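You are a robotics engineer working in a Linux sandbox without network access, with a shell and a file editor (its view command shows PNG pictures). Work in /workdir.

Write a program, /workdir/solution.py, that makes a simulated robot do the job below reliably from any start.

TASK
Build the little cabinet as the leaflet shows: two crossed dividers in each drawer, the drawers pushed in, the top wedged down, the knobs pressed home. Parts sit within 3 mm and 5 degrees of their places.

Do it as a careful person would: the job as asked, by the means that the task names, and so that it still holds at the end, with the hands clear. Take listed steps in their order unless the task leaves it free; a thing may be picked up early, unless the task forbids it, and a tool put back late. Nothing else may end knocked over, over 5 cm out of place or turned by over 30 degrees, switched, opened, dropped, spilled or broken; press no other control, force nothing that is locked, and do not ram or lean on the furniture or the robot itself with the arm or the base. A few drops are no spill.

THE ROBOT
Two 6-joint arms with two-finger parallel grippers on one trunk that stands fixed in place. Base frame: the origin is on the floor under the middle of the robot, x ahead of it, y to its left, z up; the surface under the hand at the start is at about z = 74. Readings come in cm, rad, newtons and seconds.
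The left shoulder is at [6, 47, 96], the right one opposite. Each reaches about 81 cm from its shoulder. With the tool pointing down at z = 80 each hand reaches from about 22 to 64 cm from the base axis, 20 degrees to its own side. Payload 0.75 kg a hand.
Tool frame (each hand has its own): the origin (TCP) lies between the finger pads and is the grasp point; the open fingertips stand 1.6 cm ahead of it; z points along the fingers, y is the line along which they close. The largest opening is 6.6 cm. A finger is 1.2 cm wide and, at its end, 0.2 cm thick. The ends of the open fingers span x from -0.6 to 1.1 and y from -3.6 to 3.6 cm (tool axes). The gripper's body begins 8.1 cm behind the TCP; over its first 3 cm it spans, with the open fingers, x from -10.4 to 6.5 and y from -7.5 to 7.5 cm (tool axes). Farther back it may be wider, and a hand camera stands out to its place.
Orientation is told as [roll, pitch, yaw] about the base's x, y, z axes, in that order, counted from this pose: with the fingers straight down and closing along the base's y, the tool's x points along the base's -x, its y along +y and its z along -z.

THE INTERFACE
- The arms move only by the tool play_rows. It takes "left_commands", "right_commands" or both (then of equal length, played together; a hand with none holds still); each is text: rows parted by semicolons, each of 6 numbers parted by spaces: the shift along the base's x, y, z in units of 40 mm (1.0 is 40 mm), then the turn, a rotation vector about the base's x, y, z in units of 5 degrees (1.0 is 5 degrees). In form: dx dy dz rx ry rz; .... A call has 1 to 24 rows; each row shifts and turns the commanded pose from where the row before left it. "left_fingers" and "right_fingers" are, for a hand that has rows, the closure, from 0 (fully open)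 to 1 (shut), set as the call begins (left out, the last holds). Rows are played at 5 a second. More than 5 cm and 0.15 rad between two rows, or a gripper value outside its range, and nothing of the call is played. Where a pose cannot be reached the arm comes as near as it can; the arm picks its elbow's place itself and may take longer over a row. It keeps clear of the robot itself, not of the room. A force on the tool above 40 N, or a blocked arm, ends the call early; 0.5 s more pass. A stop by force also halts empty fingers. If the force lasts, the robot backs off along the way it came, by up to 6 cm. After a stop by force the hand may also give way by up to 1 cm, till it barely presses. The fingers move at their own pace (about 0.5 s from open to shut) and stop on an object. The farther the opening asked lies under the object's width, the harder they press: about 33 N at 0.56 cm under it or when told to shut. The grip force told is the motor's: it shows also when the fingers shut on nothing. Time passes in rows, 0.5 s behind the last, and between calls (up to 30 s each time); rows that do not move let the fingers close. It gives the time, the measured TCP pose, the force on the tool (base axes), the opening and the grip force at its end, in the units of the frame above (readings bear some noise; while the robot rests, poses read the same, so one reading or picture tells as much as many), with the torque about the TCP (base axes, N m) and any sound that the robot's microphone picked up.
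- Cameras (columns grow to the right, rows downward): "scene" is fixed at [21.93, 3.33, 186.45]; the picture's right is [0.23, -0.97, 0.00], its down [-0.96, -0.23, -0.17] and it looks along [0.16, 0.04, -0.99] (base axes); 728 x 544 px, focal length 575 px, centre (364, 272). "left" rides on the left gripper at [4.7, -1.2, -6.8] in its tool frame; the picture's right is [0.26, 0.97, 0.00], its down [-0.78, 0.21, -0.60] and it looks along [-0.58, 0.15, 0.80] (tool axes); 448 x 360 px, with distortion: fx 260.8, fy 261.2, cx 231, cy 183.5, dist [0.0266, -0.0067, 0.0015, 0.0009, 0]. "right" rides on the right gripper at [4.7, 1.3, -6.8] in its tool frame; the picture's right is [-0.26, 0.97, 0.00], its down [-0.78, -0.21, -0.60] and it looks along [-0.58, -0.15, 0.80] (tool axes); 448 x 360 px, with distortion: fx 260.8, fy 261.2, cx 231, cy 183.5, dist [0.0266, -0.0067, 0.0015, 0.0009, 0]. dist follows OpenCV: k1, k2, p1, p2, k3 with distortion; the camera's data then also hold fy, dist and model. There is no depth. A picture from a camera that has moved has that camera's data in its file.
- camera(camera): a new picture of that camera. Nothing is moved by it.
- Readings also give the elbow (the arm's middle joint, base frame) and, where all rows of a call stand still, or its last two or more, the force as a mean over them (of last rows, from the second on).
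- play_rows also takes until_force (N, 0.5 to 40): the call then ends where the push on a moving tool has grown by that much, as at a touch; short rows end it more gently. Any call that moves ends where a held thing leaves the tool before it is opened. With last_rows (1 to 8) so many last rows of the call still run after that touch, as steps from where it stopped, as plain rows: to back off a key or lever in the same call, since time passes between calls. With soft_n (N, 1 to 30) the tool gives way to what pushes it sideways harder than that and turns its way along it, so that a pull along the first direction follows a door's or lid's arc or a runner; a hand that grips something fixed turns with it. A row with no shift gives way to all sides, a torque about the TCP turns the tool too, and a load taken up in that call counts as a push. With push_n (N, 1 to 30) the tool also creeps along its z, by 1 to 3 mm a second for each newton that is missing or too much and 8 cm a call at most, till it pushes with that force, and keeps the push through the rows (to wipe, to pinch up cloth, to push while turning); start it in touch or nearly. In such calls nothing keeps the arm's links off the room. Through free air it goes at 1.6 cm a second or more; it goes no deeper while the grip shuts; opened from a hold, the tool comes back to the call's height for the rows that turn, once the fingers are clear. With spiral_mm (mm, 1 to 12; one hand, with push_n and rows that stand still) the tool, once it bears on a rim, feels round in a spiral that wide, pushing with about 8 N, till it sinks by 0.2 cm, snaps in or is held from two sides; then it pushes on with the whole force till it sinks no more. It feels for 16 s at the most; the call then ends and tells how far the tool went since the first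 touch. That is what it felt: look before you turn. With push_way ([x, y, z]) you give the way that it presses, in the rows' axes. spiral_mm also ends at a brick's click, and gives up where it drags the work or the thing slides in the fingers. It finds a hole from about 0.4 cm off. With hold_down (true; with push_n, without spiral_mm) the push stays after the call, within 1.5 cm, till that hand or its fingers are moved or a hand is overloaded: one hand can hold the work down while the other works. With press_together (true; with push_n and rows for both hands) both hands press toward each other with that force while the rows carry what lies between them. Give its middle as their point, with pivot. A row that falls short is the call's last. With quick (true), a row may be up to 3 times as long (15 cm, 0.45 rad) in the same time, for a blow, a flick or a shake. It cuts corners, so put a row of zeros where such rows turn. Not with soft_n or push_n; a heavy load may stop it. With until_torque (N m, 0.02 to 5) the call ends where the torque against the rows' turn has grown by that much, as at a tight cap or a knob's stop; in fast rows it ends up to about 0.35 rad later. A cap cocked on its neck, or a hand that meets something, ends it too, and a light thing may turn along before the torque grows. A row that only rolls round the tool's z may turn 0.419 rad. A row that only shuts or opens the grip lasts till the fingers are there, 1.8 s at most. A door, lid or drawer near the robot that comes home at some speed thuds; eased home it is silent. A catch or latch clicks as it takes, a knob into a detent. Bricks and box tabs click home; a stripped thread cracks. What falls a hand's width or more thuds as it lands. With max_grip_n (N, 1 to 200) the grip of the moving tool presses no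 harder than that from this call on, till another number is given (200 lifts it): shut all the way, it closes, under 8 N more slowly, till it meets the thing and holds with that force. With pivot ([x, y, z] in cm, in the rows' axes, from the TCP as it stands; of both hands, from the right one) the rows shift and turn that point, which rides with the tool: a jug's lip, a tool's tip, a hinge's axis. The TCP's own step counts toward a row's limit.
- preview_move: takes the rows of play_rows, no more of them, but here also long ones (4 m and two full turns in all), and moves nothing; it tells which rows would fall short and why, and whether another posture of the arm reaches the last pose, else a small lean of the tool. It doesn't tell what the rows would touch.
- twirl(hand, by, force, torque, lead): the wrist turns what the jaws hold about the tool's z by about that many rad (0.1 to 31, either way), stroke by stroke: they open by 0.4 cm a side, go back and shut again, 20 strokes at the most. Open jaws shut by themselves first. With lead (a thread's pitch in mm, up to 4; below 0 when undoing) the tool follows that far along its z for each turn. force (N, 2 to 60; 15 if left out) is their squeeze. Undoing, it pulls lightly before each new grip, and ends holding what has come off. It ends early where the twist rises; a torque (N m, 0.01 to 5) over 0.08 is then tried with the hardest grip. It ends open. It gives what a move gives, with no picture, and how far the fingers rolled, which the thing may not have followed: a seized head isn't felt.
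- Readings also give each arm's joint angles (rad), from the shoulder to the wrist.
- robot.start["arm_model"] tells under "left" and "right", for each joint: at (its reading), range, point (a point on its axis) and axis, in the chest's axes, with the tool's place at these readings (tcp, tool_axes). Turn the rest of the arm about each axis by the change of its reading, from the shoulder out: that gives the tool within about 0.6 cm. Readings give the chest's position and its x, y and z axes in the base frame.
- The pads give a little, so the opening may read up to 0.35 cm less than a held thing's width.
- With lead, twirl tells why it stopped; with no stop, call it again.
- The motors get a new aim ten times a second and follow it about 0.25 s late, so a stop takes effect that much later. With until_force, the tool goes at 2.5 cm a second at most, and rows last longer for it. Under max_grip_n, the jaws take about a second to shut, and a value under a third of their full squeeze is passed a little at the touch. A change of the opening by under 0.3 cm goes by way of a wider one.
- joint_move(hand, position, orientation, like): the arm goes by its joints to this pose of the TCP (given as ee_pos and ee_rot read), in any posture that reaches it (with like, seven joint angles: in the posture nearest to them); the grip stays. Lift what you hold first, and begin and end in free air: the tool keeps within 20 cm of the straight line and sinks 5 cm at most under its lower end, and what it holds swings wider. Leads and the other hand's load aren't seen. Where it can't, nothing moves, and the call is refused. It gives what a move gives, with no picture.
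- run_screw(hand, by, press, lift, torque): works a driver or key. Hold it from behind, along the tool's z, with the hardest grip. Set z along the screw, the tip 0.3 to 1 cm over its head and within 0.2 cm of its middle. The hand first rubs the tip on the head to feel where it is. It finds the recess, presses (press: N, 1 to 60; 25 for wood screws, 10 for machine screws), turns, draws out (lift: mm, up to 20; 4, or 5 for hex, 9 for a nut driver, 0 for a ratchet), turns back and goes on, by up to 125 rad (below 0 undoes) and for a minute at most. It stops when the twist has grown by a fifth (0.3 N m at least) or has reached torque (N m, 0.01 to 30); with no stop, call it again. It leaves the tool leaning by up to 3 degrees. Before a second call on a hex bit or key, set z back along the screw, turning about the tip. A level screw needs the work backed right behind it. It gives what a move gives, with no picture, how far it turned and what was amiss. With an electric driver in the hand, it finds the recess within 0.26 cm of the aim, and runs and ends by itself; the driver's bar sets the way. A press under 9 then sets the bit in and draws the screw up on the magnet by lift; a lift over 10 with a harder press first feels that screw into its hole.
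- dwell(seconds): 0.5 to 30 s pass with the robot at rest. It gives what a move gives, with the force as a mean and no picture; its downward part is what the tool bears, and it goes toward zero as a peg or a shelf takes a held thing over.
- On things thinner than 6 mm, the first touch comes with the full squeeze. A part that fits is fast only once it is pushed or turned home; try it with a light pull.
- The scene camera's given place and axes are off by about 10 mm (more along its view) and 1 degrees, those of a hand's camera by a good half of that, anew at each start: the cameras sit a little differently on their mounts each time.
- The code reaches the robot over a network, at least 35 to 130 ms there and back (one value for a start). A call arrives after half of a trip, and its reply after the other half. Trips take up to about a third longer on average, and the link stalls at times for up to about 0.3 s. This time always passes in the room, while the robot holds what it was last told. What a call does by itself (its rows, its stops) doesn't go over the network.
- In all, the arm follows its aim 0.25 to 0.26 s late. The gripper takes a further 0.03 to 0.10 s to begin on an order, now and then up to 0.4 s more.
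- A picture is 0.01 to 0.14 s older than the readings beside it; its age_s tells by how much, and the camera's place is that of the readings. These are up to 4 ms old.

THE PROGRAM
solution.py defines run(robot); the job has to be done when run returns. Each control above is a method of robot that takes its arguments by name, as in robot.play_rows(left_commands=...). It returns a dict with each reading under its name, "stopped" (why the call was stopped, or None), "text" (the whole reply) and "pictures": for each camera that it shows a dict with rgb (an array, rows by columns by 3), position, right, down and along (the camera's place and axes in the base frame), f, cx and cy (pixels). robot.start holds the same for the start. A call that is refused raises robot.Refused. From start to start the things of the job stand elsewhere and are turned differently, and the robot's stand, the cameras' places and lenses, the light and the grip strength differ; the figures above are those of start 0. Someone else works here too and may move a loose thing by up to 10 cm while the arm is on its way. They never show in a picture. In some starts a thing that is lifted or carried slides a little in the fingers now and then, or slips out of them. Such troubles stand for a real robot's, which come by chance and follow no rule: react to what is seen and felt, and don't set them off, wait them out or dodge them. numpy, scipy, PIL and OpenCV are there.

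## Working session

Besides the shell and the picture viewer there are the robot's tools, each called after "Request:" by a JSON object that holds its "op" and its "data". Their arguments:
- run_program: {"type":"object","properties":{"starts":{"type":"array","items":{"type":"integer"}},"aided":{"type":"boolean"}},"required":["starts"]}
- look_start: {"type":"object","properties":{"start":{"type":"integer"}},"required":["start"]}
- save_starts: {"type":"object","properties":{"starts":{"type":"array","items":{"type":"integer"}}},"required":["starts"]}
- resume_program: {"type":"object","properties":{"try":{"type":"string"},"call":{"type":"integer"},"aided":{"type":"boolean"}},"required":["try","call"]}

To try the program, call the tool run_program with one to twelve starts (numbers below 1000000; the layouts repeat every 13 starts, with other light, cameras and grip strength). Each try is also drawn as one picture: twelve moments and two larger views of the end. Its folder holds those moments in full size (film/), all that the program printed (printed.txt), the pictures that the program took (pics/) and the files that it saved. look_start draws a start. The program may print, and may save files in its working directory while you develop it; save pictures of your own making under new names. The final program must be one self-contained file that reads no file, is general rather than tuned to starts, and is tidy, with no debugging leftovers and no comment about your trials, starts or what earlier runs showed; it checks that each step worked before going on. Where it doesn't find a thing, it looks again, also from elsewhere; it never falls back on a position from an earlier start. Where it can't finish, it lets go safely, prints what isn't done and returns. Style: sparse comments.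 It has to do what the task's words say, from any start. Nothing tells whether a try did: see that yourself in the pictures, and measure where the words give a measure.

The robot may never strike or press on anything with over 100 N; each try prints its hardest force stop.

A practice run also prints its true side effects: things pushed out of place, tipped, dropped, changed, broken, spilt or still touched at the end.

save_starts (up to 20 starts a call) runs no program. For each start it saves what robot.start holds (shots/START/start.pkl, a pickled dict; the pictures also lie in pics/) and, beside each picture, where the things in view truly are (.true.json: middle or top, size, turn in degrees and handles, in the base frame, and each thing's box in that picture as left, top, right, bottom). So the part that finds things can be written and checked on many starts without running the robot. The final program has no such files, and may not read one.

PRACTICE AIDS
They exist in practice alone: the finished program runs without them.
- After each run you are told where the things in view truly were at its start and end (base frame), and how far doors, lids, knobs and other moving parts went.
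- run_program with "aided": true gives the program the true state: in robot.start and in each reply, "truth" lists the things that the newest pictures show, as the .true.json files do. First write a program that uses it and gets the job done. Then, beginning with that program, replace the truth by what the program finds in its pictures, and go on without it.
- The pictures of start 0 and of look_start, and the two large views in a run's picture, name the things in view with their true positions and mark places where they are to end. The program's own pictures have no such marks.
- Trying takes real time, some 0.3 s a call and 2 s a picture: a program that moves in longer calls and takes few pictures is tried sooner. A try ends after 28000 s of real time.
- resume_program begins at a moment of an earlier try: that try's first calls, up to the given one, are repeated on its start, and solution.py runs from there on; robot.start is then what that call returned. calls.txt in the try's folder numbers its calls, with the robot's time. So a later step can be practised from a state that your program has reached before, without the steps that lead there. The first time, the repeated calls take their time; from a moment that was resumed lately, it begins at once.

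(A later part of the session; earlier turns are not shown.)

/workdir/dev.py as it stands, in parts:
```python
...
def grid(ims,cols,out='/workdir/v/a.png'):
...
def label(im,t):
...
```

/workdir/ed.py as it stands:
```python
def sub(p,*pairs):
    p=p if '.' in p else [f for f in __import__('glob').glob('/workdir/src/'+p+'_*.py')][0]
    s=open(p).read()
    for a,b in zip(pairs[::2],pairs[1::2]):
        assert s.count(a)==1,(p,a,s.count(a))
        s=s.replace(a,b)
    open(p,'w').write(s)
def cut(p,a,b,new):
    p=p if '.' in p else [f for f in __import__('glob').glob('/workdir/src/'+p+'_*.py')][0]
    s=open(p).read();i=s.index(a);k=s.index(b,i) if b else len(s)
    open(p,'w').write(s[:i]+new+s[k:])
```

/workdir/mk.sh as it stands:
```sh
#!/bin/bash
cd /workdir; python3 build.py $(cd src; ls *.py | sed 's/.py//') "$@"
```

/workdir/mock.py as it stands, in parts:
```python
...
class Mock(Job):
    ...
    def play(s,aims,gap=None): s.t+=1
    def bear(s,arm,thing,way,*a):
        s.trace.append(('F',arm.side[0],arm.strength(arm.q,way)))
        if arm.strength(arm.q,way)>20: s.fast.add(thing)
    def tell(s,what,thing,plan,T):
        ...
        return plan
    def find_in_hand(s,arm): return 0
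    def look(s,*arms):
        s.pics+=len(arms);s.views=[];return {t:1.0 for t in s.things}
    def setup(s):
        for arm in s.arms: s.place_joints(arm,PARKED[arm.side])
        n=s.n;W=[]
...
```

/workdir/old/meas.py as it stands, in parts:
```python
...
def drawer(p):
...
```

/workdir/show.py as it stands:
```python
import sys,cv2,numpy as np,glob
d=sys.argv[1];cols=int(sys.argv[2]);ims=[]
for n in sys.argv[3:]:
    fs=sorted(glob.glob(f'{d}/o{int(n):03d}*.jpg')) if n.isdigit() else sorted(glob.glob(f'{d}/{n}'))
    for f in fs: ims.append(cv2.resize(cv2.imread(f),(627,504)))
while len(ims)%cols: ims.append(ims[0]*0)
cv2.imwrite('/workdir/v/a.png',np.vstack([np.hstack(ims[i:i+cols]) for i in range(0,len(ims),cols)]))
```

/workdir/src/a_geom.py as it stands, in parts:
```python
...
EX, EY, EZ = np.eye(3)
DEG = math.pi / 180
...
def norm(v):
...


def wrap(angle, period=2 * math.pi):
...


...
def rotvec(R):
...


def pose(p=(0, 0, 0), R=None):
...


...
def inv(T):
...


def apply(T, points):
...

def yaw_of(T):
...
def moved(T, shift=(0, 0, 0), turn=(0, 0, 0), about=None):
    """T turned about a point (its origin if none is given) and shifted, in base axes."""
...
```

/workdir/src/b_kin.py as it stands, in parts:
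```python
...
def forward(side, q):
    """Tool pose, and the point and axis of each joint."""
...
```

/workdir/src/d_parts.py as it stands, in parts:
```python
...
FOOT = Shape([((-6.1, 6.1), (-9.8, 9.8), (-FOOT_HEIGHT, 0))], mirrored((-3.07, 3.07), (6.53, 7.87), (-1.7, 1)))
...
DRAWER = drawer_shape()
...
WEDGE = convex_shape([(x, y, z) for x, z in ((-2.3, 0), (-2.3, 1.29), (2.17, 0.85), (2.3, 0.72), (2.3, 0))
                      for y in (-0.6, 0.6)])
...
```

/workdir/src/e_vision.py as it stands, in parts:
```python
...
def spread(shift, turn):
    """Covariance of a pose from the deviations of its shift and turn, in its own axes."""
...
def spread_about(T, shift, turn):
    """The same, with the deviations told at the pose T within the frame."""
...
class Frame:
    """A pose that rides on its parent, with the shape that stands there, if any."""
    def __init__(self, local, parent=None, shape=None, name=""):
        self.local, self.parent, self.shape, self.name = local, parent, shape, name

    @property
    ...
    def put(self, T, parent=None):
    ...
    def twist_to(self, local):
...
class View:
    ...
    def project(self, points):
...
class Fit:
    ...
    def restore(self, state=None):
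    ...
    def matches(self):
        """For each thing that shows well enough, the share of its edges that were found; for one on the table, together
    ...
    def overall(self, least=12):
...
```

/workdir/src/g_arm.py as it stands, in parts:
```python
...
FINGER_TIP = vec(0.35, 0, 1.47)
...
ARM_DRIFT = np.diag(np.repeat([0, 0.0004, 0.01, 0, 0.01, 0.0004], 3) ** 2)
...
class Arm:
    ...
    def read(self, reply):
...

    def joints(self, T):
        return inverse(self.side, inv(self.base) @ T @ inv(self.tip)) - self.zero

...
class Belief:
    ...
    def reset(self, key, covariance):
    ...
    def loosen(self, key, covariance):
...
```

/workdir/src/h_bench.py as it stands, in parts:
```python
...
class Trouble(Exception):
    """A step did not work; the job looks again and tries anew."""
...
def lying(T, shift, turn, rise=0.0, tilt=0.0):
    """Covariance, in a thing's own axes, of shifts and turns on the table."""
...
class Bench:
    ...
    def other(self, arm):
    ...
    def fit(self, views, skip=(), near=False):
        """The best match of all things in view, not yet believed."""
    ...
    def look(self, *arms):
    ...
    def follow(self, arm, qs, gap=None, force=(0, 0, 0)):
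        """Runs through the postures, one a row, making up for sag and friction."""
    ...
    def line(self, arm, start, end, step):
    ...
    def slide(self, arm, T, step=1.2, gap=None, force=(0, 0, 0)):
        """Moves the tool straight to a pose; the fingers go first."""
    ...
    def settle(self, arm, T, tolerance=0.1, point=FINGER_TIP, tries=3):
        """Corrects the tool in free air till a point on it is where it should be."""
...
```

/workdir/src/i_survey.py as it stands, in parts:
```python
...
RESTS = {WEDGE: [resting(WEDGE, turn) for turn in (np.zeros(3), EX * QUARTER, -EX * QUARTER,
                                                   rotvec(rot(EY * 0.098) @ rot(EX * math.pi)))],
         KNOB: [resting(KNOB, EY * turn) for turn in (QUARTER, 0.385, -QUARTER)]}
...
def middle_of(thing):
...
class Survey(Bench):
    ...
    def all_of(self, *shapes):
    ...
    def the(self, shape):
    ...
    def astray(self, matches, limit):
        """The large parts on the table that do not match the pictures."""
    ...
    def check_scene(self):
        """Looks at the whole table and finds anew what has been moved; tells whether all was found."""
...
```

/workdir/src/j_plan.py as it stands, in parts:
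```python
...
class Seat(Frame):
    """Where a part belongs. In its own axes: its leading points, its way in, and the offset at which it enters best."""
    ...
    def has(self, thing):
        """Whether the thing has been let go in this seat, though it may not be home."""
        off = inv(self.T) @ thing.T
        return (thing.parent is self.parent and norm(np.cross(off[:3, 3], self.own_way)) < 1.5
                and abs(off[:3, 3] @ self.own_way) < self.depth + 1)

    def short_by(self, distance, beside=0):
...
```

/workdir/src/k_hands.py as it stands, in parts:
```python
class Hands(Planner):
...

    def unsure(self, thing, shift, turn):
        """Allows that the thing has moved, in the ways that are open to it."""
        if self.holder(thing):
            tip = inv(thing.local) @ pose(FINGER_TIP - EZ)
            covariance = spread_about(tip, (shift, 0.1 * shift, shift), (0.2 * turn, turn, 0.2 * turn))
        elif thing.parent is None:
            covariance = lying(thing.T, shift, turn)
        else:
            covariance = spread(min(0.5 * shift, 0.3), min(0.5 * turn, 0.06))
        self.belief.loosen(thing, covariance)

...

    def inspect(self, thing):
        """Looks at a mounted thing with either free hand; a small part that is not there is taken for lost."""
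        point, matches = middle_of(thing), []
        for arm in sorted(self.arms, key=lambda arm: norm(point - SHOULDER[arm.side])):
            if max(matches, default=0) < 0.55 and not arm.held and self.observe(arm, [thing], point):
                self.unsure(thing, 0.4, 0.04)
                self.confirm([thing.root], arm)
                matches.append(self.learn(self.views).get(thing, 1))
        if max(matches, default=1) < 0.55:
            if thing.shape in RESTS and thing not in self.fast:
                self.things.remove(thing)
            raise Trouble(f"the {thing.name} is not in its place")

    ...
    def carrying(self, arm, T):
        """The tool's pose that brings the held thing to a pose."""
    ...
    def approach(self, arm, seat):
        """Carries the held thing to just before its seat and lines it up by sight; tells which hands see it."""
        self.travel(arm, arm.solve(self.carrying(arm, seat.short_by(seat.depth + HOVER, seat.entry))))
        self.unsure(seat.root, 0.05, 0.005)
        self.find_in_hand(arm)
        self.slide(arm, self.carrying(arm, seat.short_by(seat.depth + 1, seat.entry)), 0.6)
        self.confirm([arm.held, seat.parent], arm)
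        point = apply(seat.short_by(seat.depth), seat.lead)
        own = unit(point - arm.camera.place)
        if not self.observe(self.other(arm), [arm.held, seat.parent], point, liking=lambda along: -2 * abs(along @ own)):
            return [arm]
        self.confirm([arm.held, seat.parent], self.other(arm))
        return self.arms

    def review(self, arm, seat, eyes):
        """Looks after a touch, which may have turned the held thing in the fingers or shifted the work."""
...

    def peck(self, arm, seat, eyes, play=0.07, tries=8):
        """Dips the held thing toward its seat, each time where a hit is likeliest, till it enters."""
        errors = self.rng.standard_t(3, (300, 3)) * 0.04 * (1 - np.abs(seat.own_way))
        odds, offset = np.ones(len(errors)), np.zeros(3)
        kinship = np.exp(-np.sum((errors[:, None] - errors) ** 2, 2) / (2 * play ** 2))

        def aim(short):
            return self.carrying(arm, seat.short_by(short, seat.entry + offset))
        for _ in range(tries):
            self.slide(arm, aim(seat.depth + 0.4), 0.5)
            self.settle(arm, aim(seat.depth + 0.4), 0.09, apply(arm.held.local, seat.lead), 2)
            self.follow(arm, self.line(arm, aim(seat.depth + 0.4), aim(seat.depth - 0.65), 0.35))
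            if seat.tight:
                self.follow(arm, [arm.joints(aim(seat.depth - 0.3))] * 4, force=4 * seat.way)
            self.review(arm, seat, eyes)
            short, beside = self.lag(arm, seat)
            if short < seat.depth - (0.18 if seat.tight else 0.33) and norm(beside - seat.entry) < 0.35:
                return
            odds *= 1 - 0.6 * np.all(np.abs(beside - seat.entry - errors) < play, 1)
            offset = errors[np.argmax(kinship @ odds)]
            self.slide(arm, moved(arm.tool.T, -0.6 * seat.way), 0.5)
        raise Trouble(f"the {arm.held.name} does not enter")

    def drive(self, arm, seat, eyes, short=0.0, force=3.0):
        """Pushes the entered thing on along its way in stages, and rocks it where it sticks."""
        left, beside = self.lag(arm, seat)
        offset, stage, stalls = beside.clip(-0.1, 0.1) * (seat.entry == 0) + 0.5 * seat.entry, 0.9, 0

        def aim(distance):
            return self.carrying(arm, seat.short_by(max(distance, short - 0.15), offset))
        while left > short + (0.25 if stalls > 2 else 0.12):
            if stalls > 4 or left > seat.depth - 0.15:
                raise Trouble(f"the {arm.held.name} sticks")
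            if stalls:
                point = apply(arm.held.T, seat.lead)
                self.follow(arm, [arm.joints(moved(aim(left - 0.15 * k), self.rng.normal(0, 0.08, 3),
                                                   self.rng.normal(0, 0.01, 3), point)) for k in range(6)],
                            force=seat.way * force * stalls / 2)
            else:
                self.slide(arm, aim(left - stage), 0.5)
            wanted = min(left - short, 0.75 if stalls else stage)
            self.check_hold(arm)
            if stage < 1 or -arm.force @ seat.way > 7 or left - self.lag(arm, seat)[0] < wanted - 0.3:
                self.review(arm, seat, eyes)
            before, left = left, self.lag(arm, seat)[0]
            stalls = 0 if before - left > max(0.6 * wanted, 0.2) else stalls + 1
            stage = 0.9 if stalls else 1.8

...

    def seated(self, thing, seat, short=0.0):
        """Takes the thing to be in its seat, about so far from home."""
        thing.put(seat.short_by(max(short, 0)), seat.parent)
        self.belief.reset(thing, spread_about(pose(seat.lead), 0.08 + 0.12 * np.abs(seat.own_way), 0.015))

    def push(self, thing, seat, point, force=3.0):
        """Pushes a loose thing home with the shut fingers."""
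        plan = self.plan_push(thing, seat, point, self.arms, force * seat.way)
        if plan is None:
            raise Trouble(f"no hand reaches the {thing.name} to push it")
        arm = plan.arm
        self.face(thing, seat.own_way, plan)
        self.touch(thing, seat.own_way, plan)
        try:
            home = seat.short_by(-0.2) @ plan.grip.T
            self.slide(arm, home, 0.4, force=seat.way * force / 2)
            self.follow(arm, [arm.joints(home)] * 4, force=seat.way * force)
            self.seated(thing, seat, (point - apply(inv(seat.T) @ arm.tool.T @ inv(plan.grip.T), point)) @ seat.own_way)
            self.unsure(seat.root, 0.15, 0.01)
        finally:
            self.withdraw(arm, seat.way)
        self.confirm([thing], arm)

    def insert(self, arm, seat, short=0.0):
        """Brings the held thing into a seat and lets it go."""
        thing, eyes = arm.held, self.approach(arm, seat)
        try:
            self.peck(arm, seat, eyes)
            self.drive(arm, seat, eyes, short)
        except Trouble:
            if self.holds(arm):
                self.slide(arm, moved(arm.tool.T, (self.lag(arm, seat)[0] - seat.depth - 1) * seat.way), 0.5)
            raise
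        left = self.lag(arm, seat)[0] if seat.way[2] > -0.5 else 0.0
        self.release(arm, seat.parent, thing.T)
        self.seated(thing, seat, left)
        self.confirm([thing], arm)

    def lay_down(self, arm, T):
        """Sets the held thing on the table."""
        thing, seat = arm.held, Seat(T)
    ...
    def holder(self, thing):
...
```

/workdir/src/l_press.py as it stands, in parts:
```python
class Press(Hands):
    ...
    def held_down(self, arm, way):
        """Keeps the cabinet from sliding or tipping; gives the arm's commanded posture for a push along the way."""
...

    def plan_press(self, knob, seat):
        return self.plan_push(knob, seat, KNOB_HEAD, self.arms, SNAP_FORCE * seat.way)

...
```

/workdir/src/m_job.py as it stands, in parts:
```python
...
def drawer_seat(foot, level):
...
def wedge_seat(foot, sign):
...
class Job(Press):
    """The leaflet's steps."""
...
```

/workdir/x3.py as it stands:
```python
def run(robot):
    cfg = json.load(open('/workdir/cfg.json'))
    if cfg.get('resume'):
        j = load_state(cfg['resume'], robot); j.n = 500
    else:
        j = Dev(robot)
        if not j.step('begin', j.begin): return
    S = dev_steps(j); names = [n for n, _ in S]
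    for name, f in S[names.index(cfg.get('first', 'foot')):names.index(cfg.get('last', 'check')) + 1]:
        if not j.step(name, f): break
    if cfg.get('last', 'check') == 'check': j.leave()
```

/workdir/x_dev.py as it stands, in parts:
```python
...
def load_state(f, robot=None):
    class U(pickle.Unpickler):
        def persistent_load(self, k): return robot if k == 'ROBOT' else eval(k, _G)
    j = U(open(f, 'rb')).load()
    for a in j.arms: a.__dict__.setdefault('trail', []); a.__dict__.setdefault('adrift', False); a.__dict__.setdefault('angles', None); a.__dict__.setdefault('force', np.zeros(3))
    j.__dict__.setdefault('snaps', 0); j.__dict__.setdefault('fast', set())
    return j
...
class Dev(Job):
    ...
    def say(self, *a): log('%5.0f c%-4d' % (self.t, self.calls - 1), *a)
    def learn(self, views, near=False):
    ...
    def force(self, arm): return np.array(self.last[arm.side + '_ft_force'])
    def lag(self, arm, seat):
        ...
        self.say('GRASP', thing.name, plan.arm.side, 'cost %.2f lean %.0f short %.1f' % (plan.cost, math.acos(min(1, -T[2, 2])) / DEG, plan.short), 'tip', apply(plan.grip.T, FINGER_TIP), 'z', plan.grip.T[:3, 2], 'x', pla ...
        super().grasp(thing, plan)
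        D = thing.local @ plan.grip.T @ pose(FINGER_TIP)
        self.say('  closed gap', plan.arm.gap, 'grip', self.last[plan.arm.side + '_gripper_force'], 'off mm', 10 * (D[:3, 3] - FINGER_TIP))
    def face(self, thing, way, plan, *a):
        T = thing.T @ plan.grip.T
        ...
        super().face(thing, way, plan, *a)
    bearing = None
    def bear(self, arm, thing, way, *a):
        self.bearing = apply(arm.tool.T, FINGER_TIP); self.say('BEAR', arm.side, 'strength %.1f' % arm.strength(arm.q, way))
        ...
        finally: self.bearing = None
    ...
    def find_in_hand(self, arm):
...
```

View /workdir/v/a.png

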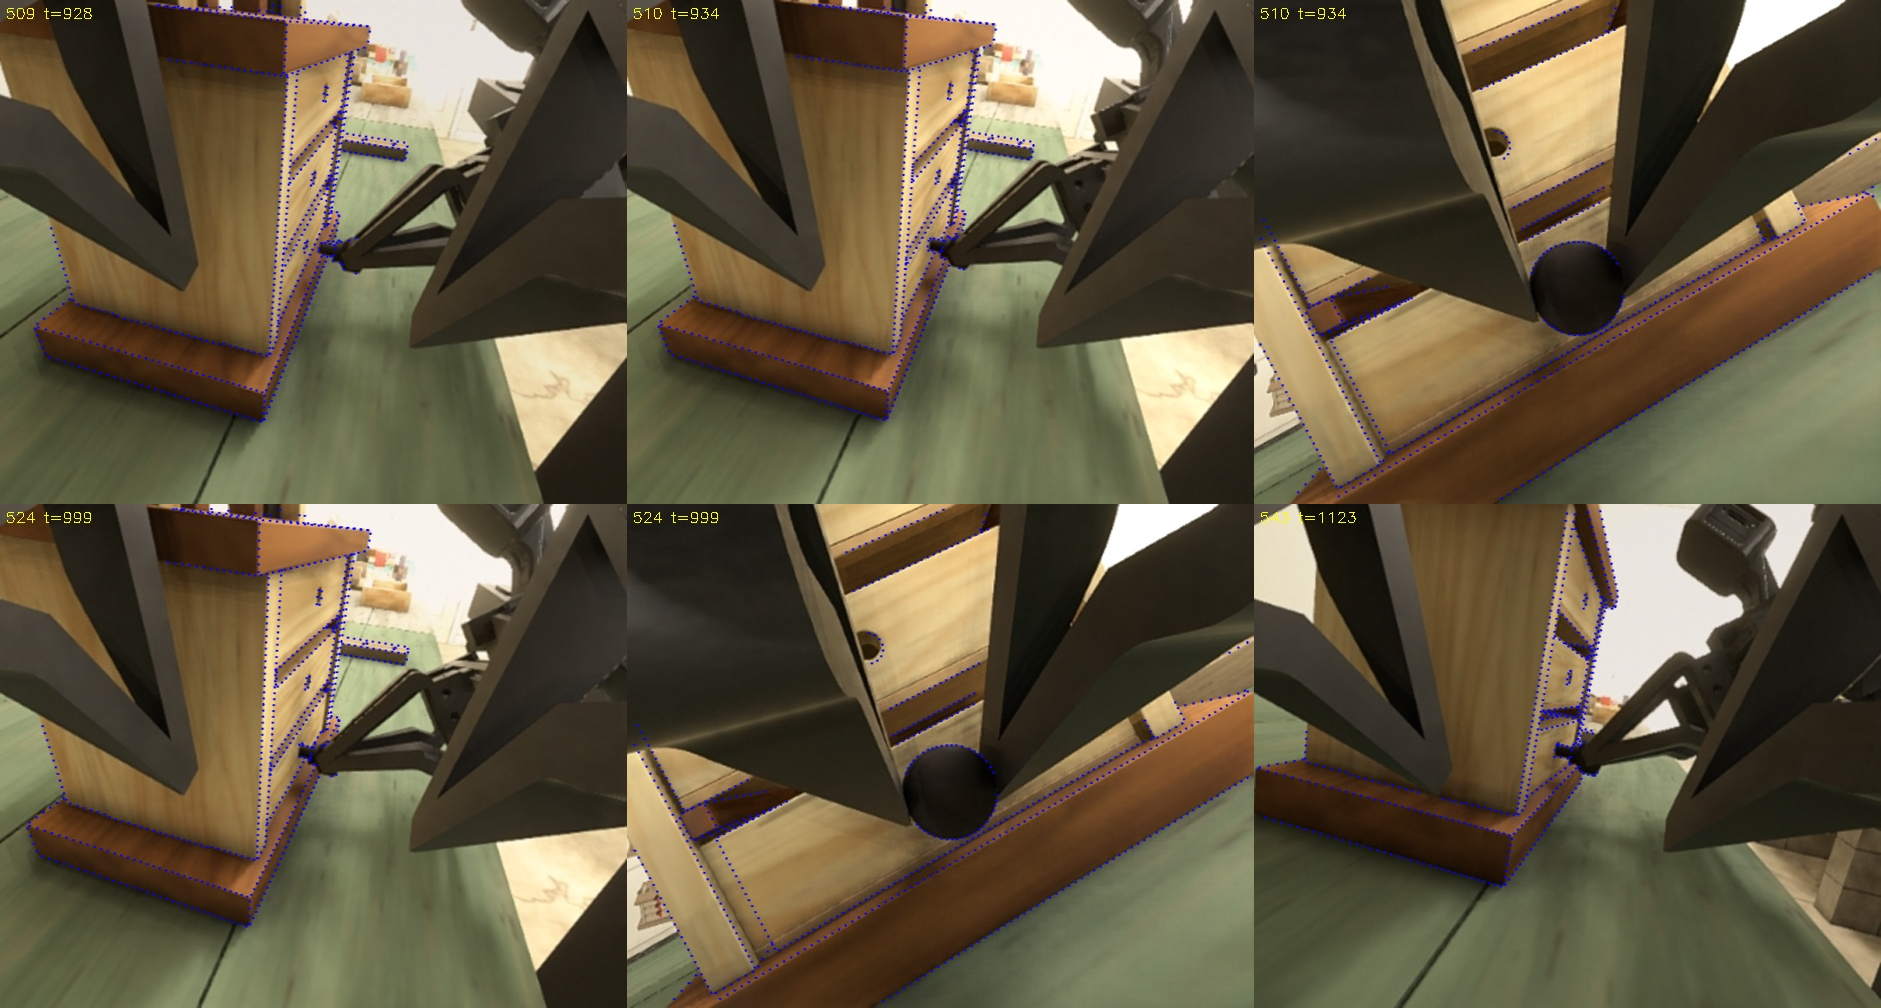

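```bash
cd /workdir && cat dev.py | sed -n '30,80p' | cut -c1-200; cat > t30.py <<'EOF'
exec(open('/workdir/dev.py').read())
d=sys.argv[1];ims=[]
for n in sys.argv[2:]:
    j=load_state(f'{d}/k{int(n):03d}.pkl')
    a=[a for a in j.arms if a.held][0];k=a.held
    v=[v for v in j.views if v.frame is not a.camera][0]
    p=v.project(apply(k.T,[(0.3,0,0)]))[0].astype(int);r=28
    c=np.pad(v.rgb,((r,r),(r,r),(0,0)))[p[1]:p[1]+2*r,p[0]:p[0]+2*r,::-1]
    c=(255*(c/255.)**0.6).astype(np.uint8)
    ims.append(label(cv2.resize(c,None,fx=5.5,fy=5.5,interpolation=cv2.INTER_CUBIC)[::-1,::-1].copy(),n))
grid(ims,6)
EOF
python3 t30.py runs/033_start2 509 510 511 512 513 514 524 525 526 542 543 544 559 560 574 575 576 577 578 579 580 587 588 589
```

```text
        if n=='cabinet foot': W.append(Frame(flat(x,y,76.2,a),None,FOOT,'foot'))
        if n=='cabinet top': W.append(Frame(flat(x,y,74,a),None,TOP,'top'))
        if n=='drawer box': W.append(Frame(flat(x,y,74,a),None,DRAWER,'drawer'))
        if n=='cabinet back':
            R=Frame(flat(x,y+6.2,74),None,PANEL_RACK,'rack');W.append(R)
            W+=[Frame(pose((0,6,2.2)),R,SIDES[1],'sideL'),Frame(pose((0,-1,2.2)),R,SIDES[-1],'sideR'),Frame(pose((0,-6.0,0.55),rot(EX*0.037)@rot(EZ*-math.pi/2)),R,BACK,'back')]
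    x,y,z=[t for t in tr if t['name']=='long divider'][0]['centre']
    R=Frame(flat(x+11.22,y,74),None,DIVIDER_RACK,'drack');W.append(R)
    W+=[Frame(pose((-11.22+4.5*i,0,0.6)),R,(LONG_DIVIDER,SHORT_DIVIDER)[i%2],'div') for i in range(6)]
    return W
def scatter(x,y,title='',w=300,h=220,c=None,yl=None,line=False):
    im=np.full((h,w,3),255,np.uint8);x=np.array(x,float);y=np.array(y,float)
    x0,x1=x.min(),x.max()+1e-9;y0,y1=yl or (y.min(),y.max()+1e-9)
    P=np.c_[10+(x-x0)/(x1-x0)*(w-20),h-20-(y-y0)/(y1-y0)*(h-40)].astype(int)
    col=np.zeros((len(x),3)) if c is None else cv2.applyColorMap((255*(np.array(c,float)-np.min(c))/(np.ptp(np.array(c,float))+1e-9)).astype(np.uint8)[:,None],cv2.COLORMAP_JET)[:,0]
    for p,k in zip(P,col): cv2.circle(im,tuple(map(int,p)),2,tuple(map(int,k)),-1)
    if line: cv2.polylines(im,[P.astype(np.int32)],False,(0,0,0))
    cv2.putText(im,f'{title} y[{y0:.3g},{y1:.3g}]',(3,12),0,0.4,(0,0,200),1);cv2.putText(im,f'x[{x0:.3g},{x1:.3g}]',(3,h-4),0,0.4,(0,0,200),1)
    cv2.rectangle(im,(0,0),(w-1,h-1),(150,150,150));return im
exec(open('/workdir/x_dev.py').read())
def crop(v,p,half=30,sc=10,things=(),gamma=0.55,step=1.5):
    c=np.round(v.project(np.array(p,float))).astype(int)
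    M=np.array([[sc,0,(half-c[0]+0.5)*sc-0.5],[0,sc,(half-c[1]+0.5)*sc-0.5]],float)
    im=cv2.warpAffine(np.ascontiguousarray(v.rgb[:,:,::-1]),M,(int(2*half*sc),)*2,flags=cv2.INTER_CUBIC)
    im=(255*(im/255.)**gamma).astype(np.uint8)
    if things:
        o=Outline(v,things,things,(),step)
        for q in o.pixels@M[:,:2].T+M[:,2]: cv2.circle(im,(int(q[0]*16),int(q[1]*16)),16,(255,0,0),-1,cv2.LINE_AA,4)
    return im[::-1,::-1].copy()
```

View /workdir/v/a.png

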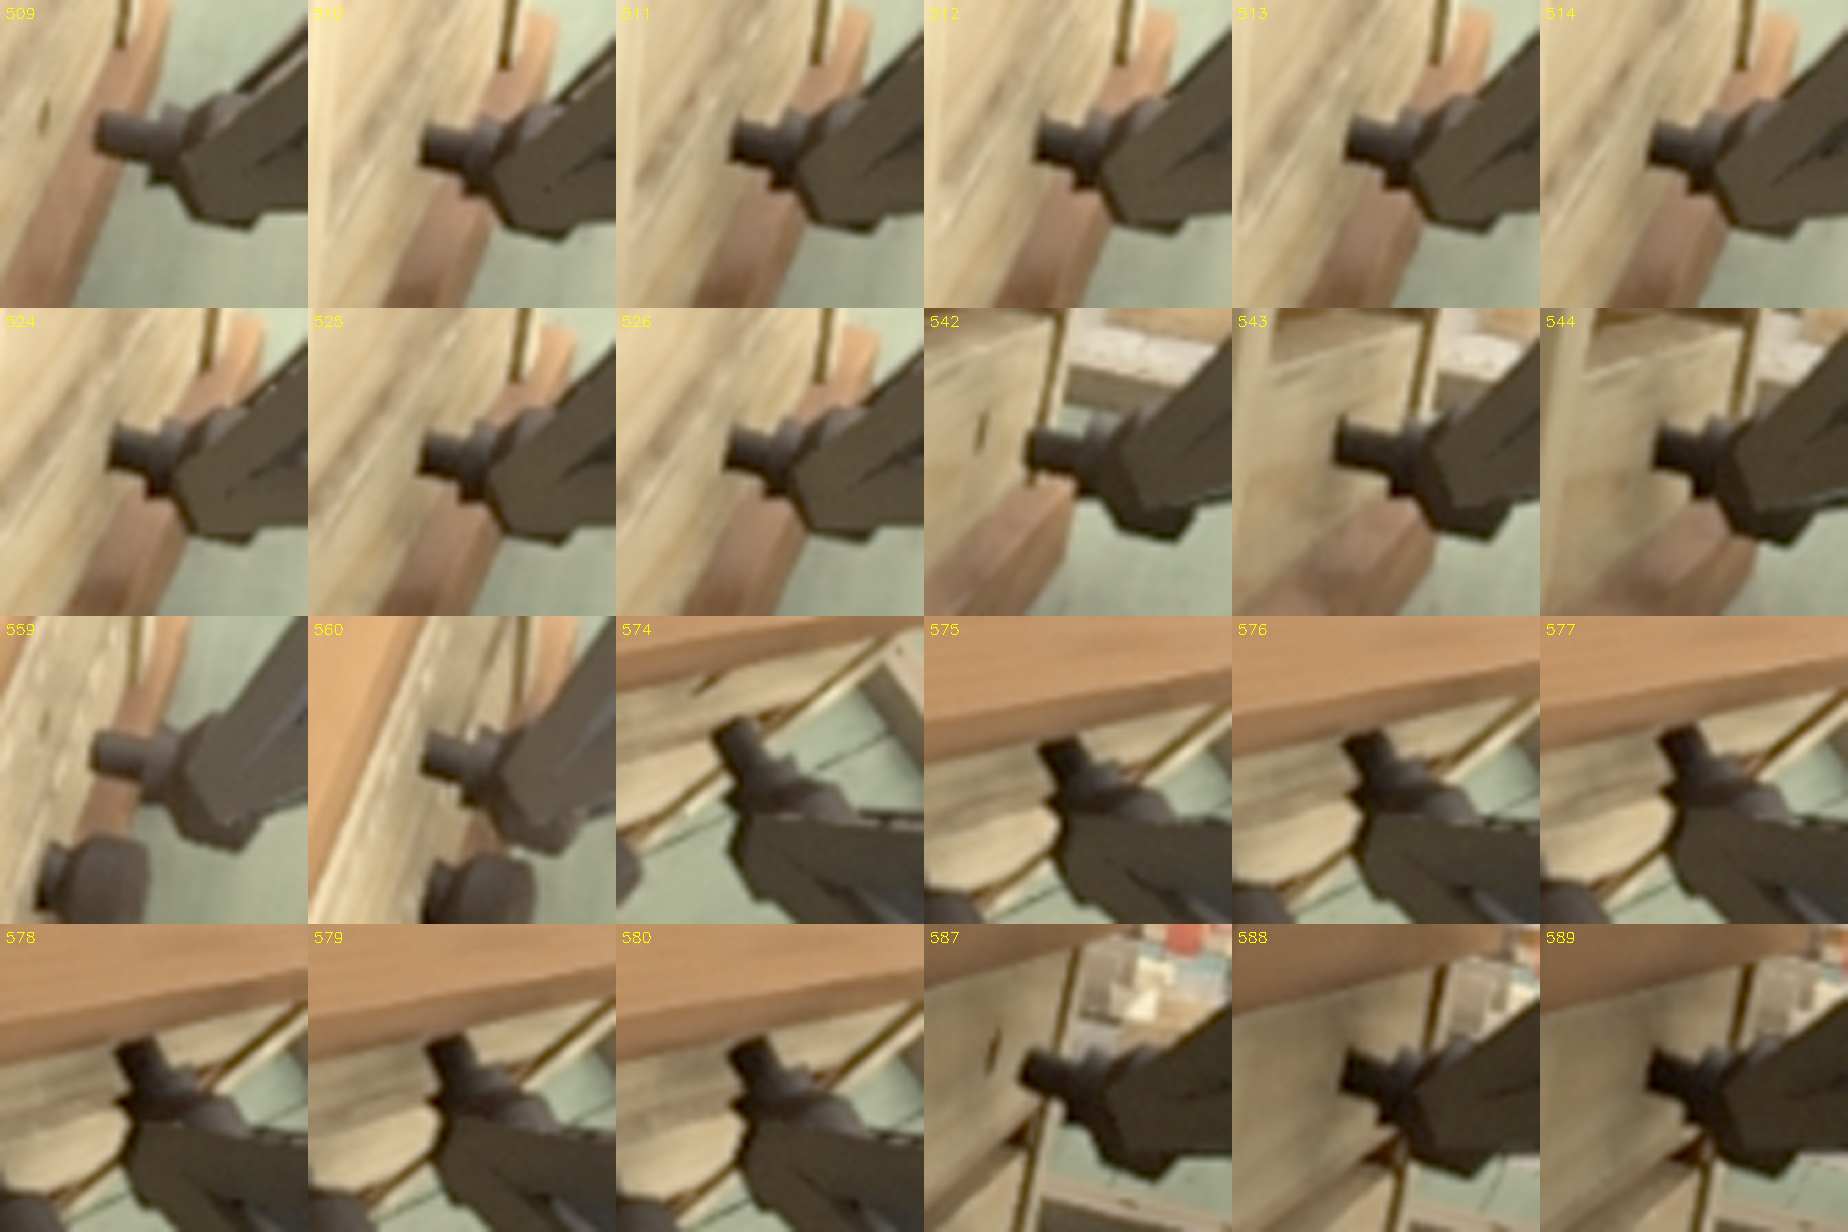

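```bash
cd /workdir && python3 show.py runs/033_start2 3 589 590 603 604
```

```text
(no output)
```

View /workdir/v/a.png

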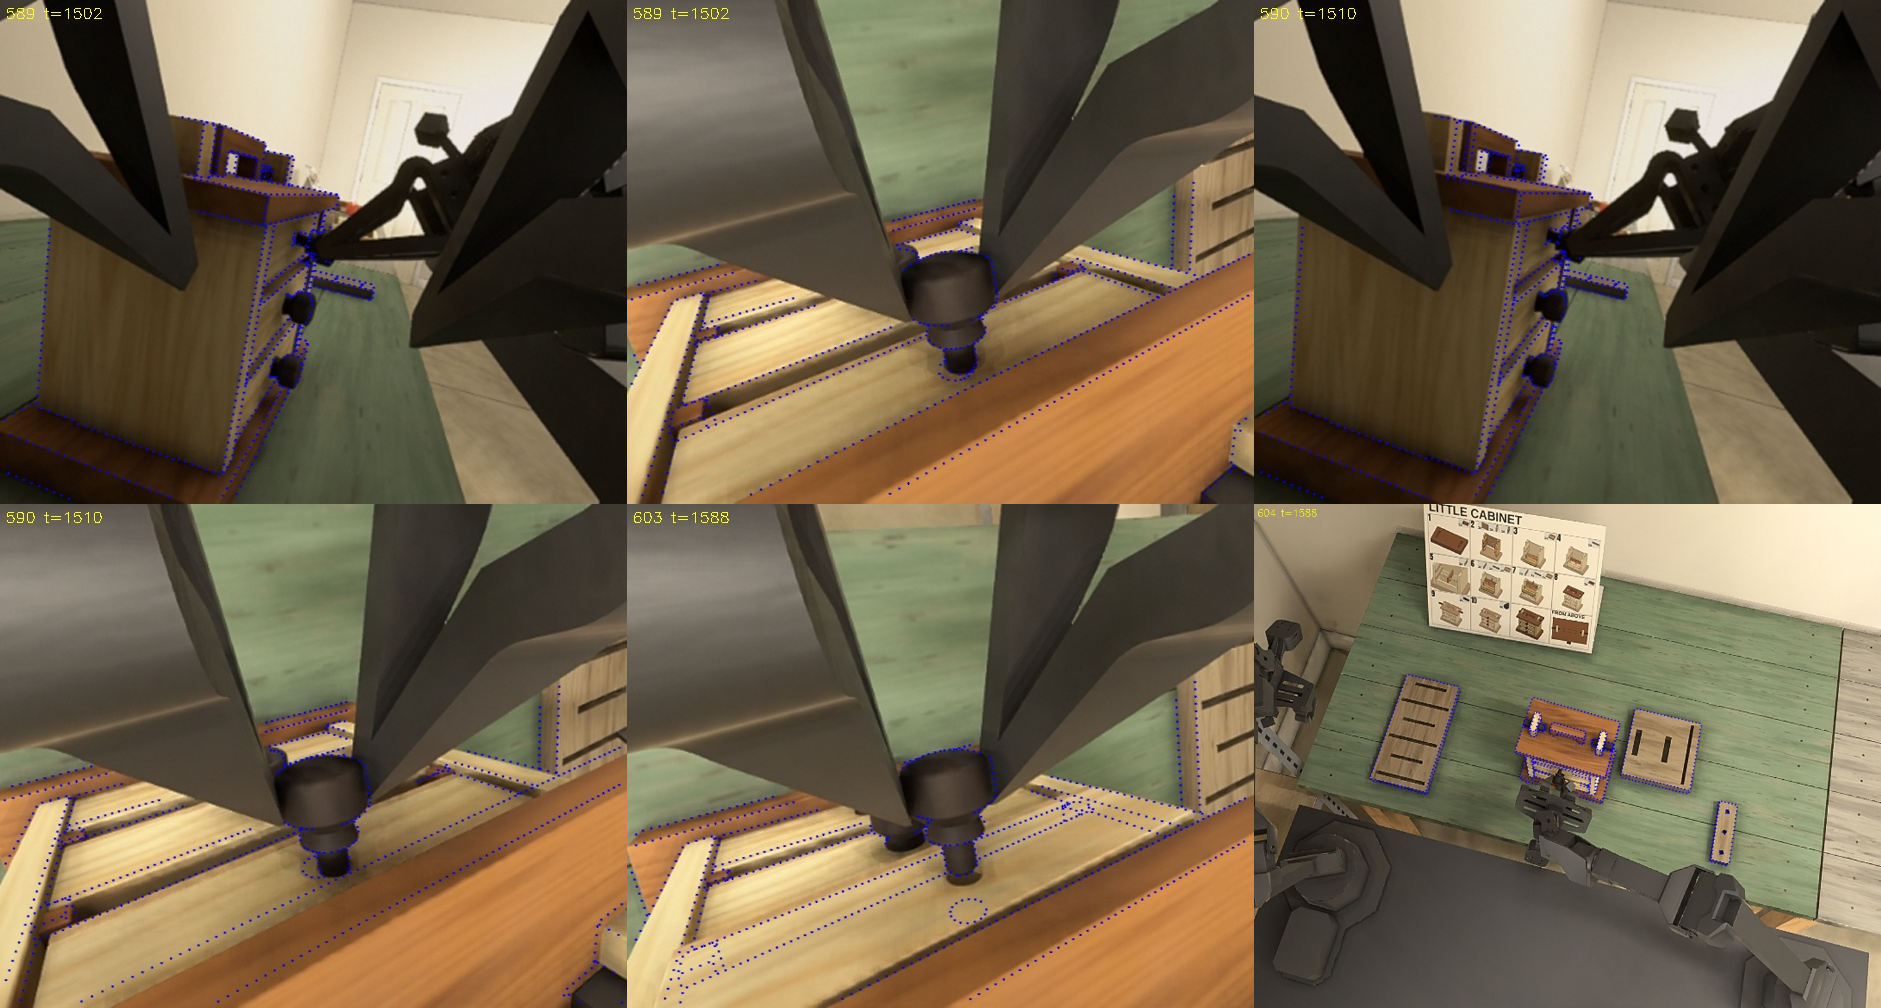

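```bash
cd /workdir && cat > t31.py <<'EOF'
exec(open('/workdir/dev.py').read())
d=sys.argv[1]
for n in sys.argv[2:]:
    j=load_state(f'{d}/k{int(n):03d}.pkl');F=j.the(FOOT)
    print(n,'members',[(t.name[:6],(t.local[:3,3]).round(2).tolist(),(rotvec(t.local[:3,:3])/DEG).round(1).tolist()) for t in j.things if t.parent is F])
    for v in j.views:
        f=Job.fit(j,[v]);print('   single',round(f.overall(),2),{t.name[:6]:round(s,2) for t,s in f.matches().items()});f.restore()
    for a in j.arms: j.belief.loosen(a,ARM_DRIFT*100)
    j.unsure(F,0.3,0.03)
    for t in j.all_of(DRAWER): j.belief.loosen(t,spread((0.5,0.05,0.02),0.005))
    f=Job.fit(j,j.views);print('   wide',round(f.overall(),2),[(t.name[:6],round(s,2)) for t,s in f.matches().items()])
    for fr,o in zip(f.free,f.origin):
        tw=Frame(o).twist_to(fr.local)
        if np.abs(tw[:3]).max()>0.06 or np.abs(tw[3:]).max()>0.004: print('      ',fr.name or ('L' if fr is j.left.tool else 'R'),(10*tw[:3]).round(1),(tw[3:]/DEG).round(2))
EOF
python3 t31.py runs/033_start2 589 590 603
```

```text
589 members [('drawer', [-0.49, -0.05, 0.05], [0.0, -0.2, -1.5]), ('drawer', [-0.43, -0.01, 4.62], [-0.0, 0.2, 0.0]), ('drawer', [-0.47, -0.0, 9.19], [-0.4, 0.4, 0.9]), ('top', [-0.03, 0.01, 13.02], [0.0, -0.1, -0.1]), ('left s', [0.02, 7.21, 0.03], [0.1, -0.1, 0.1]), ('right ', [0.01, -7.22, 0.03], [-0.1, 0.0, -0.2]), ('back', [4.7, -0.01, 0.01], [-0.2, -0.2, -0.1]), ('wedge', [-0.03, 7.38, 14.28], [0.8, -0.9, -90.0]), ('wedge', [-0.03, -7.47, 14.22], [-0.0, -0.0, 89.8])]
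   single 0.74 {'drawer': 0.54, 'top': 0.74, 'foot': 0.74, 'left s': 0.84, 'right ': 0.76, 'block': 0.73, 'knob': 0.56}
   single 0.65 {'drawer': 0.47, 'top': 0.52, 'foot': 0.63, 'left s': 0.77, 'right ': 0.65, 'knob': 0.71}
   wide 0.72 [('drawer', 0.64), ('drawer', 0.92), ('drawer', 0.87), ('top', 0.64), ('foot', 0.73), ('left s', 0.83), ('right ', 0.67), ('block', 0.75), ('knob', 0.74), ('knob', 0.24), ('knob', 0.61)]
       foot [-0.6 -0.  -0. ] [-0.   -0.   -0.06]
       drawer [0.3 0.6 0. ] [ 0.25 -0.07 -0.8 ]
       knob [-0.1 -0.1  0.2] [ 0.03 -0.65 -0.16]
590 members [('drawer', [-0.49, -0.05, 0.05], [0.0, -0.2, -1.5]), ('drawer', [-0.43, -0.01, 4.62], [-0.0, 0.2, 0.0]), ('drawer', [-0.32, 0.01, 9.18], [-0.4, 0.4, 0.9]), ('top', [-0.03, 0.01, 13.02], [0.0, -0.1, -0.1]), ('left s', [0.02, 7.21, 0.03], [0.1, -0.1, 0.1]), ('right ', [0.01, -7.22, 0.03], [-0.1, 0.0, -0.2]), ('back', [4.7, -0.01, 0.01], [-0.2, -0.2, -0.1]), ('wedge', [-0.03, 7.38, 14.28], [0.8, -0.9, -90.0]), ('wedge', [-0.03, -7.47, 14.22], [-0.0, -0.0, 89.8])]
   single 0.54 {'drawer': 0.52, 'top': 0.5, 'foot': 0.54, 'left s': 0.52, 'right ': 0.68, 'block': 0.66, 'knob': 0.24}
   single 0.47 {'drawer': 0.42, 'top': 0.23, 'foot': 0.43, 'left s': 0.72, 'right ': 0.44, 'knob': 0.69}
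   wide 0.67 [('drawer', 0.62), ('drawer', 0.94), ('drawer', 0.52), ('top', 0.64), ('foot', 0.68), ('left s', 0.74), ('right ', 0.71), ('block', 0.47), ('knob', 0.75), ('knob', 0.35), ('knob', 0.63)]
       L [1.  0.1 0.9] [-0.32  0.04  0.46]
       R [-1.   0.5  0.8] [0.14 0.39 0.09]
       drawer [-0.8  0.  -0. ] [-0.03  0.01  0.03]
       foot [1.2 0.7 0. ] [-0.   0.  -0.2]
       drawer [-1.3 -0.1  0. ] [ 0.1  -0.03 -0.22]
       knob [-0.1 -0.1  0.2] [ 0.04 -0.51 -0.15]
603 members [('drawer', [-0.49, -0.05, 0.05], [0.0, -0.2, -1.5]), ('drawer', [-0.43, -0.01, 4.62], [-0.0, 0.1, 0.0]), ('drawer', [-0.3, 0.01, 9.18], [-0.4, 0.4, 0.9]), ('top', [-0.03, 0.01, 13.02], [0.0, -0.1, -0.1]), ('left s', [0.02, 7.21, 0.03], [0.1, -0.1, 0.1]), ('right ', [0.01, -7.22, 0.03], [-0.1, 0.0, -0.2]), ('back', [4.7, -0.01, 0.01], [-0.2, -0.2, -0.1]), ('wedge', [-0.03, 7.38, 14.28], [0.8, -0.9, -90.0]), ('wedge', [-0.03, -7.47, 14.22], [-0.0, -0.0, 89.8])]
   single 0.53 {'drawer': 0.38, 'top': 0.4, 'foot': 0.5, 'left s': 0.5, 'right ': 0.56, 'divide': 0.76, 'knob': 0.67}
   wide 0.7 [('drawer', 0.78), ('drawer', 0.98), ('drawer', 0.73), ('top', 0.42), ('foot', 0.7), ('left s', 0.85), ('right ', 0.74), ('divide', 0.74), ('knob', 0.56), ('knob', 0.67)]
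       drawer [ 2.3 -0.  -0. ] [-0.01  0.02  0.04]
       drawer [-9.6  0.2  0.1] [0.33 0.02 0.14]
```

```bash
cd /workdir && cat > e2.py <<'EOF'
from ed import *
sub('e','''        self.local, self.parent, self.shape, self.name = local, parent, shape, name
''','''        self.local, self.parent, self.shape, self.name, self.seat = local, parent, shape, name, None
''')
sub('j','''        off = inv(self.T) @ thing.T
        return (thing.parent is self.parent and norm(np.cross(off[:3, 3], self.own_way)) < 1.5
                and abs(off[:3, 3] @ self.own_way) < self.depth + 1)
''','''        return thing.parent is self.parent and thing.seat is not None and norm(thing.seat.place - self.place) < 0.1 \\
            and abs(wrap(yaw_of(thing.seat.T) - yaw_of(self.T))) < 0.1

    def shortfall(self, thing):
        return (self.place - thing.place) @ self.way
''')
cut('k','    def unsure(self','    def inspect(','''    def seated(self, thing, seat, short=0.0):
        """Takes the thing to be in its seat, about so far from home."""
        thing.put(seat.short_by(max(short, 0)), seat.parent)
        thing.seat = seat
        self.belief.reset(thing, spread_about(pose(seat.lead), 0.05 + 0.12 * np.abs(seat.own_way), 0.012))

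    def unsure(self, thing, shift, turn):
        """Allows that the thing has moved, in the ways that are open to it."""
        if self.holder(thing):
            tip = inv(thing.local) @ pose(FINGER_TIP - EZ)
            covariance = spread_about(tip, (shift, 0.1 * shift, shift), (0.2 * turn, turn, 0.2 * turn))
        elif thing.parent is None:
            covariance = lying(thing.T, shift, turn)
        elif thing.seat:
            self.seated(thing, thing.seat, thing.seat.shortfall(thing))
            covariance = spread(shift * thing.seat.own_way, 0)
        else:
            covariance = spread(min(0.5 * shift, 0.3), min(0.5 * turn, 0.06))
        self.belief.loosen(thing, covariance)

    def confirm(self, things, *arms):
        """Looks, and widens the search till those of the things that should be in view are found, with what bears them."""
        bases = {thing.root: middle_of(thing.root) for thing in things if thing.root in self.things}
        drawers = [drawer for drawer in self.all_of(DRAWER) if drawer.parent in bases]
        matches, views = self.look(*arms), self.views
        for stage, widening in enumerate(((0.3, 0.05), (0.5, 0.1), (1.2, 0.25), None)):
            lost = ([thing for thing in bases if matches.get(thing, 1) < 0.52]
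                    or [thing for thing in things if matches.get(thing, 1) < 0.5])
            crept = [drawer for drawer in drawers if matches.get(drawer, 1) < 0.5 and stage < 2]
            if not lost and not crept:
                break
            if widening is None:
                raise Trouble(f"the {lost[0].name} is not where it was")
            if stage == 1 and self.astray({thing: 0 for thing in lost}, 1):
                self.check_scene()
            for thing in lost + crept:
                self.unsure(thing, *widening)
            for arm in arms:
                self.belief.loosen(arm, ARM_DRIFT * 100 * bool(lost))
            matches, self.views = self.learn(views), views
        for thing, place in bases.items():
            if norm(middle_of(thing) - place) > 1.5:
                raise Trouble(f"the {thing.name} has been moved")

''')
cut('k','    def seated(self, thing, seat, short=0.0):\n        """Takes the thing to be in its seat, about so far from home."""\n        thing.put(seat.short_by(max(short, 0)), seat.parent)\n        self.belief','    def push(','')
sub('k','''        self.confirm([arm.held, seat.parent], arm)
''','''        self.confirm([arm.held, seat.root], arm)
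''','''        self.confirm([arm.held, seat.parent], self.other(arm))
''','''        self.confirm([arm.held, seat.root], self.other(arm))
''','''        self.unsure(seat.root, 0.05, 0.005)
        if seat.tight:
            self.belief.loosen(seat.parent, spread(0.01 + 0.1 * seat.own_way, 0.002))
''','''        self.unsure(seat.root, 0.08, 0.007)
''','''            self.peck(arm, seat, eyes)
            self.drive(arm, seat, eyes, short)
''','''            self.work_in(arm, seat, eyes, short)
''','''    def face(self, thing''','''    def work_in(self, arm, seat, eyes, short):
        def enters(beside):
            self.dip(arm, seat, beside, 0.65)
            self.review(arm, seat, eyes)
            left, beside = self.lag(arm, seat)
            return left < seat.depth - 0.33 and norm(beside - seat.entry) < 0.35
        self.peck(arm, seat, enters)
        self.drive(arm, seat, eyes, short)

    def face(self, thing''')
cut('k','    def peck(','    def drive(','''    def dip(self, arm, seat, beside, deep):
        """Moves the held thing from just before its seat to so deep into it."""
        before, within = (self.carrying(arm, seat.short_by(seat.depth + ahead, beside)) for ahead in (0.4, -deep))
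        self.slide(arm, before, 0.5)
        self.settle(arm, before, 0.09, apply(arm.held.local, seat.lead), 2)
        self.follow(arm, self.line(arm, before, within, 0.35))

    def peck(self, arm, seat, enters, play=0.07, tries=8):
        """Tries the held thing at its seat, each time where a hit is likeliest, till it enters."""
        errors = self.rng.standard_t(3, (300, 3)) * 0.04 * (1 - np.abs(seat.own_way))
        odds, offset = np.ones(len(errors)), np.zeros(3)
        kinship = np.exp(-np.sum((errors[:, None] - errors) ** 2, 2) / (2 * play ** 2))
        for _ in range(tries):
            if enters(seat.entry + offset):
                return
            odds *= 1 - 0.6 * np.all(np.abs(self.lag(arm, seat)[1] - seat.entry - errors) < play, 1)
            offset = errors[np.argmax(kinship @ odds)]
            self.slide(arm, moved(arm.tool.T, -0.6 * seat.way), 0.5)
        raise Trouble(f"the {arm.held.name} does not enter")

''')
cut('l','    def drive(','    def plan_press(','''    def lean(self, arm, seat, beside):
        """Lays the knob's peg lightly against the drawer; tells where the joints' readings then put the fingertips."""
        self.dip(arm, seat, beside, 0.3)
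        self.follow(arm, [arm.joints(self.carrying(arm, seat.short_by(seat.depth - 0.3, beside)))] * 4, force=4 * seat.way)
        return arm.read_tip()

    def work_in(self, arm, seat, eyes, short):
        """A peg sinks too little into its hole for that to be seen, so its depth is felt from the drawer's front."""
        if not seat.tight:
            return super().work_in(arm, seat, eyes, short)
        self.slide(arm, self.carrying(arm, seat.short_by(seat.depth + 0.6, 0.9 * EY)), 0.5)
        self.seated(seat.parent, seat.parent.seat)
        front = self.lean(arm, seat, 0.9 * EY)
        self.review(arm, seat, eyes)
        self.slide(arm, moved(arm.tool.T, -0.5 * seat.way), 0.5)

        def enters(beside):
            sunk = (self.lean(arm, seat, beside) - front) @ seat.way
            self.review(arm, seat, eyes)
            return sunk > 0.13
        self.peck(arm, seat, enters)
        with self.held_down(self.other(arm), seat.way) as bracing:
            self.bear(arm, arm.held, seat.way, bracing)
        if (arm.read_tip() - front) @ seat.way < 0.3:
            raise Trouble("the knob does not enter")

''')
sub('g','''    def joints(self, T):''','''    def read_tip(self):
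        return apply(forward(self.side, self.q)[0], FINGER_TIP)

    def joints(self, T):''')
sub('x_dev.py',"    j.__dict__.setdefault('snaps', 0)","""    F = j.all_of(FOOT)
    for t in j.things + j.spots + j.fixtures:
        if 'seat' not in t.__dict__:
            t.seat = None
            if t.parent in F and t.shape is DRAWER: t.seat = drawer_seat(F[0], int(round(t.local[2, 3] / 4.6)))
            elif t.parent in F and t.shape is WEDGE: t.seat = wedge_seat(F[0], int(np.sign(t.local[1, 3])))
            elif t.parent and t.root in F: t.seat = Seat(t.local, t.parent)
    j.__dict__.setdefault('snaps', 0)""",
"    bearing = None\n","""    def lean(self, arm, seat, beside):
        p = super().lean(arm, seat, beside)
        if beside[1] > 0.8: self.front = p
        self.say('   lean', np.round(10 * beside, 1), 'sunk %.2f' % ((p - self.front) @ seat.way), 'F', self.force(arm)); self.lag(arm, seat)
        return p
    bearing = None
""")
EOF
python3 e2.py && ./mk.sh x_dev.py x3.py && grep -n "def astray" -A3 src/i_survey.py
```

```text
2605 lines
92:    def astray(self, matches, limit):
93-        """The large parts on the table that do not match the pictures."""
94-        return [thing for thing, share in matches.items() if share < limit and thing.parent is None and thing.shape not in RESTS]
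95-
```

```bash
cd /workdir && python3 - <<'EOF'
from ed import *
sub('j','''thing.seat is not None and norm(thing.seat.place - self.place) < 0.1 \\
            and abs(wrap(yaw_of(thing.seat.T) - yaw_of(self.T))) < 0.1
''','''thing.seat is not None and norm(thing.seat.place - self.place) < 0.1
''')
sub('k',"if stage == 1 and self.astray({thing: 0 for thing in lost}, 1):","if stage == 1 and any(thing.parent is None and thing.shape not in RESTS for thing in lost):")
sub('mock.py',"    def bear(s,arm,thing,way,*a):\n","    def bear(s,arm,thing,way,*a):\n        if arm.held: s.slide(arm,moved(arm.tool.T,0.4*way))\n")
sub('mock.py',"    def find_in_hand(s,arm): return 0\n","    def find_in_hand(s,arm): return 0\n    def learn(s,views,near=False): return {t:1.0 for t in s.things}\n    def lean(s,arm,seat,beside):\n        p=super().lean(arm,seat,beside);return p-0.3*seat.way*(beside[1]>0.8)\n")
EOF
./mk.sh x_dev.py x3.py; (for n in 2 4 5 12 0; do timeout 500 python3 -u mock.py $n > v/mock$n.txt 2>&1; done) > /dev/null 2>&1 &
```

```text
2604 lines
```

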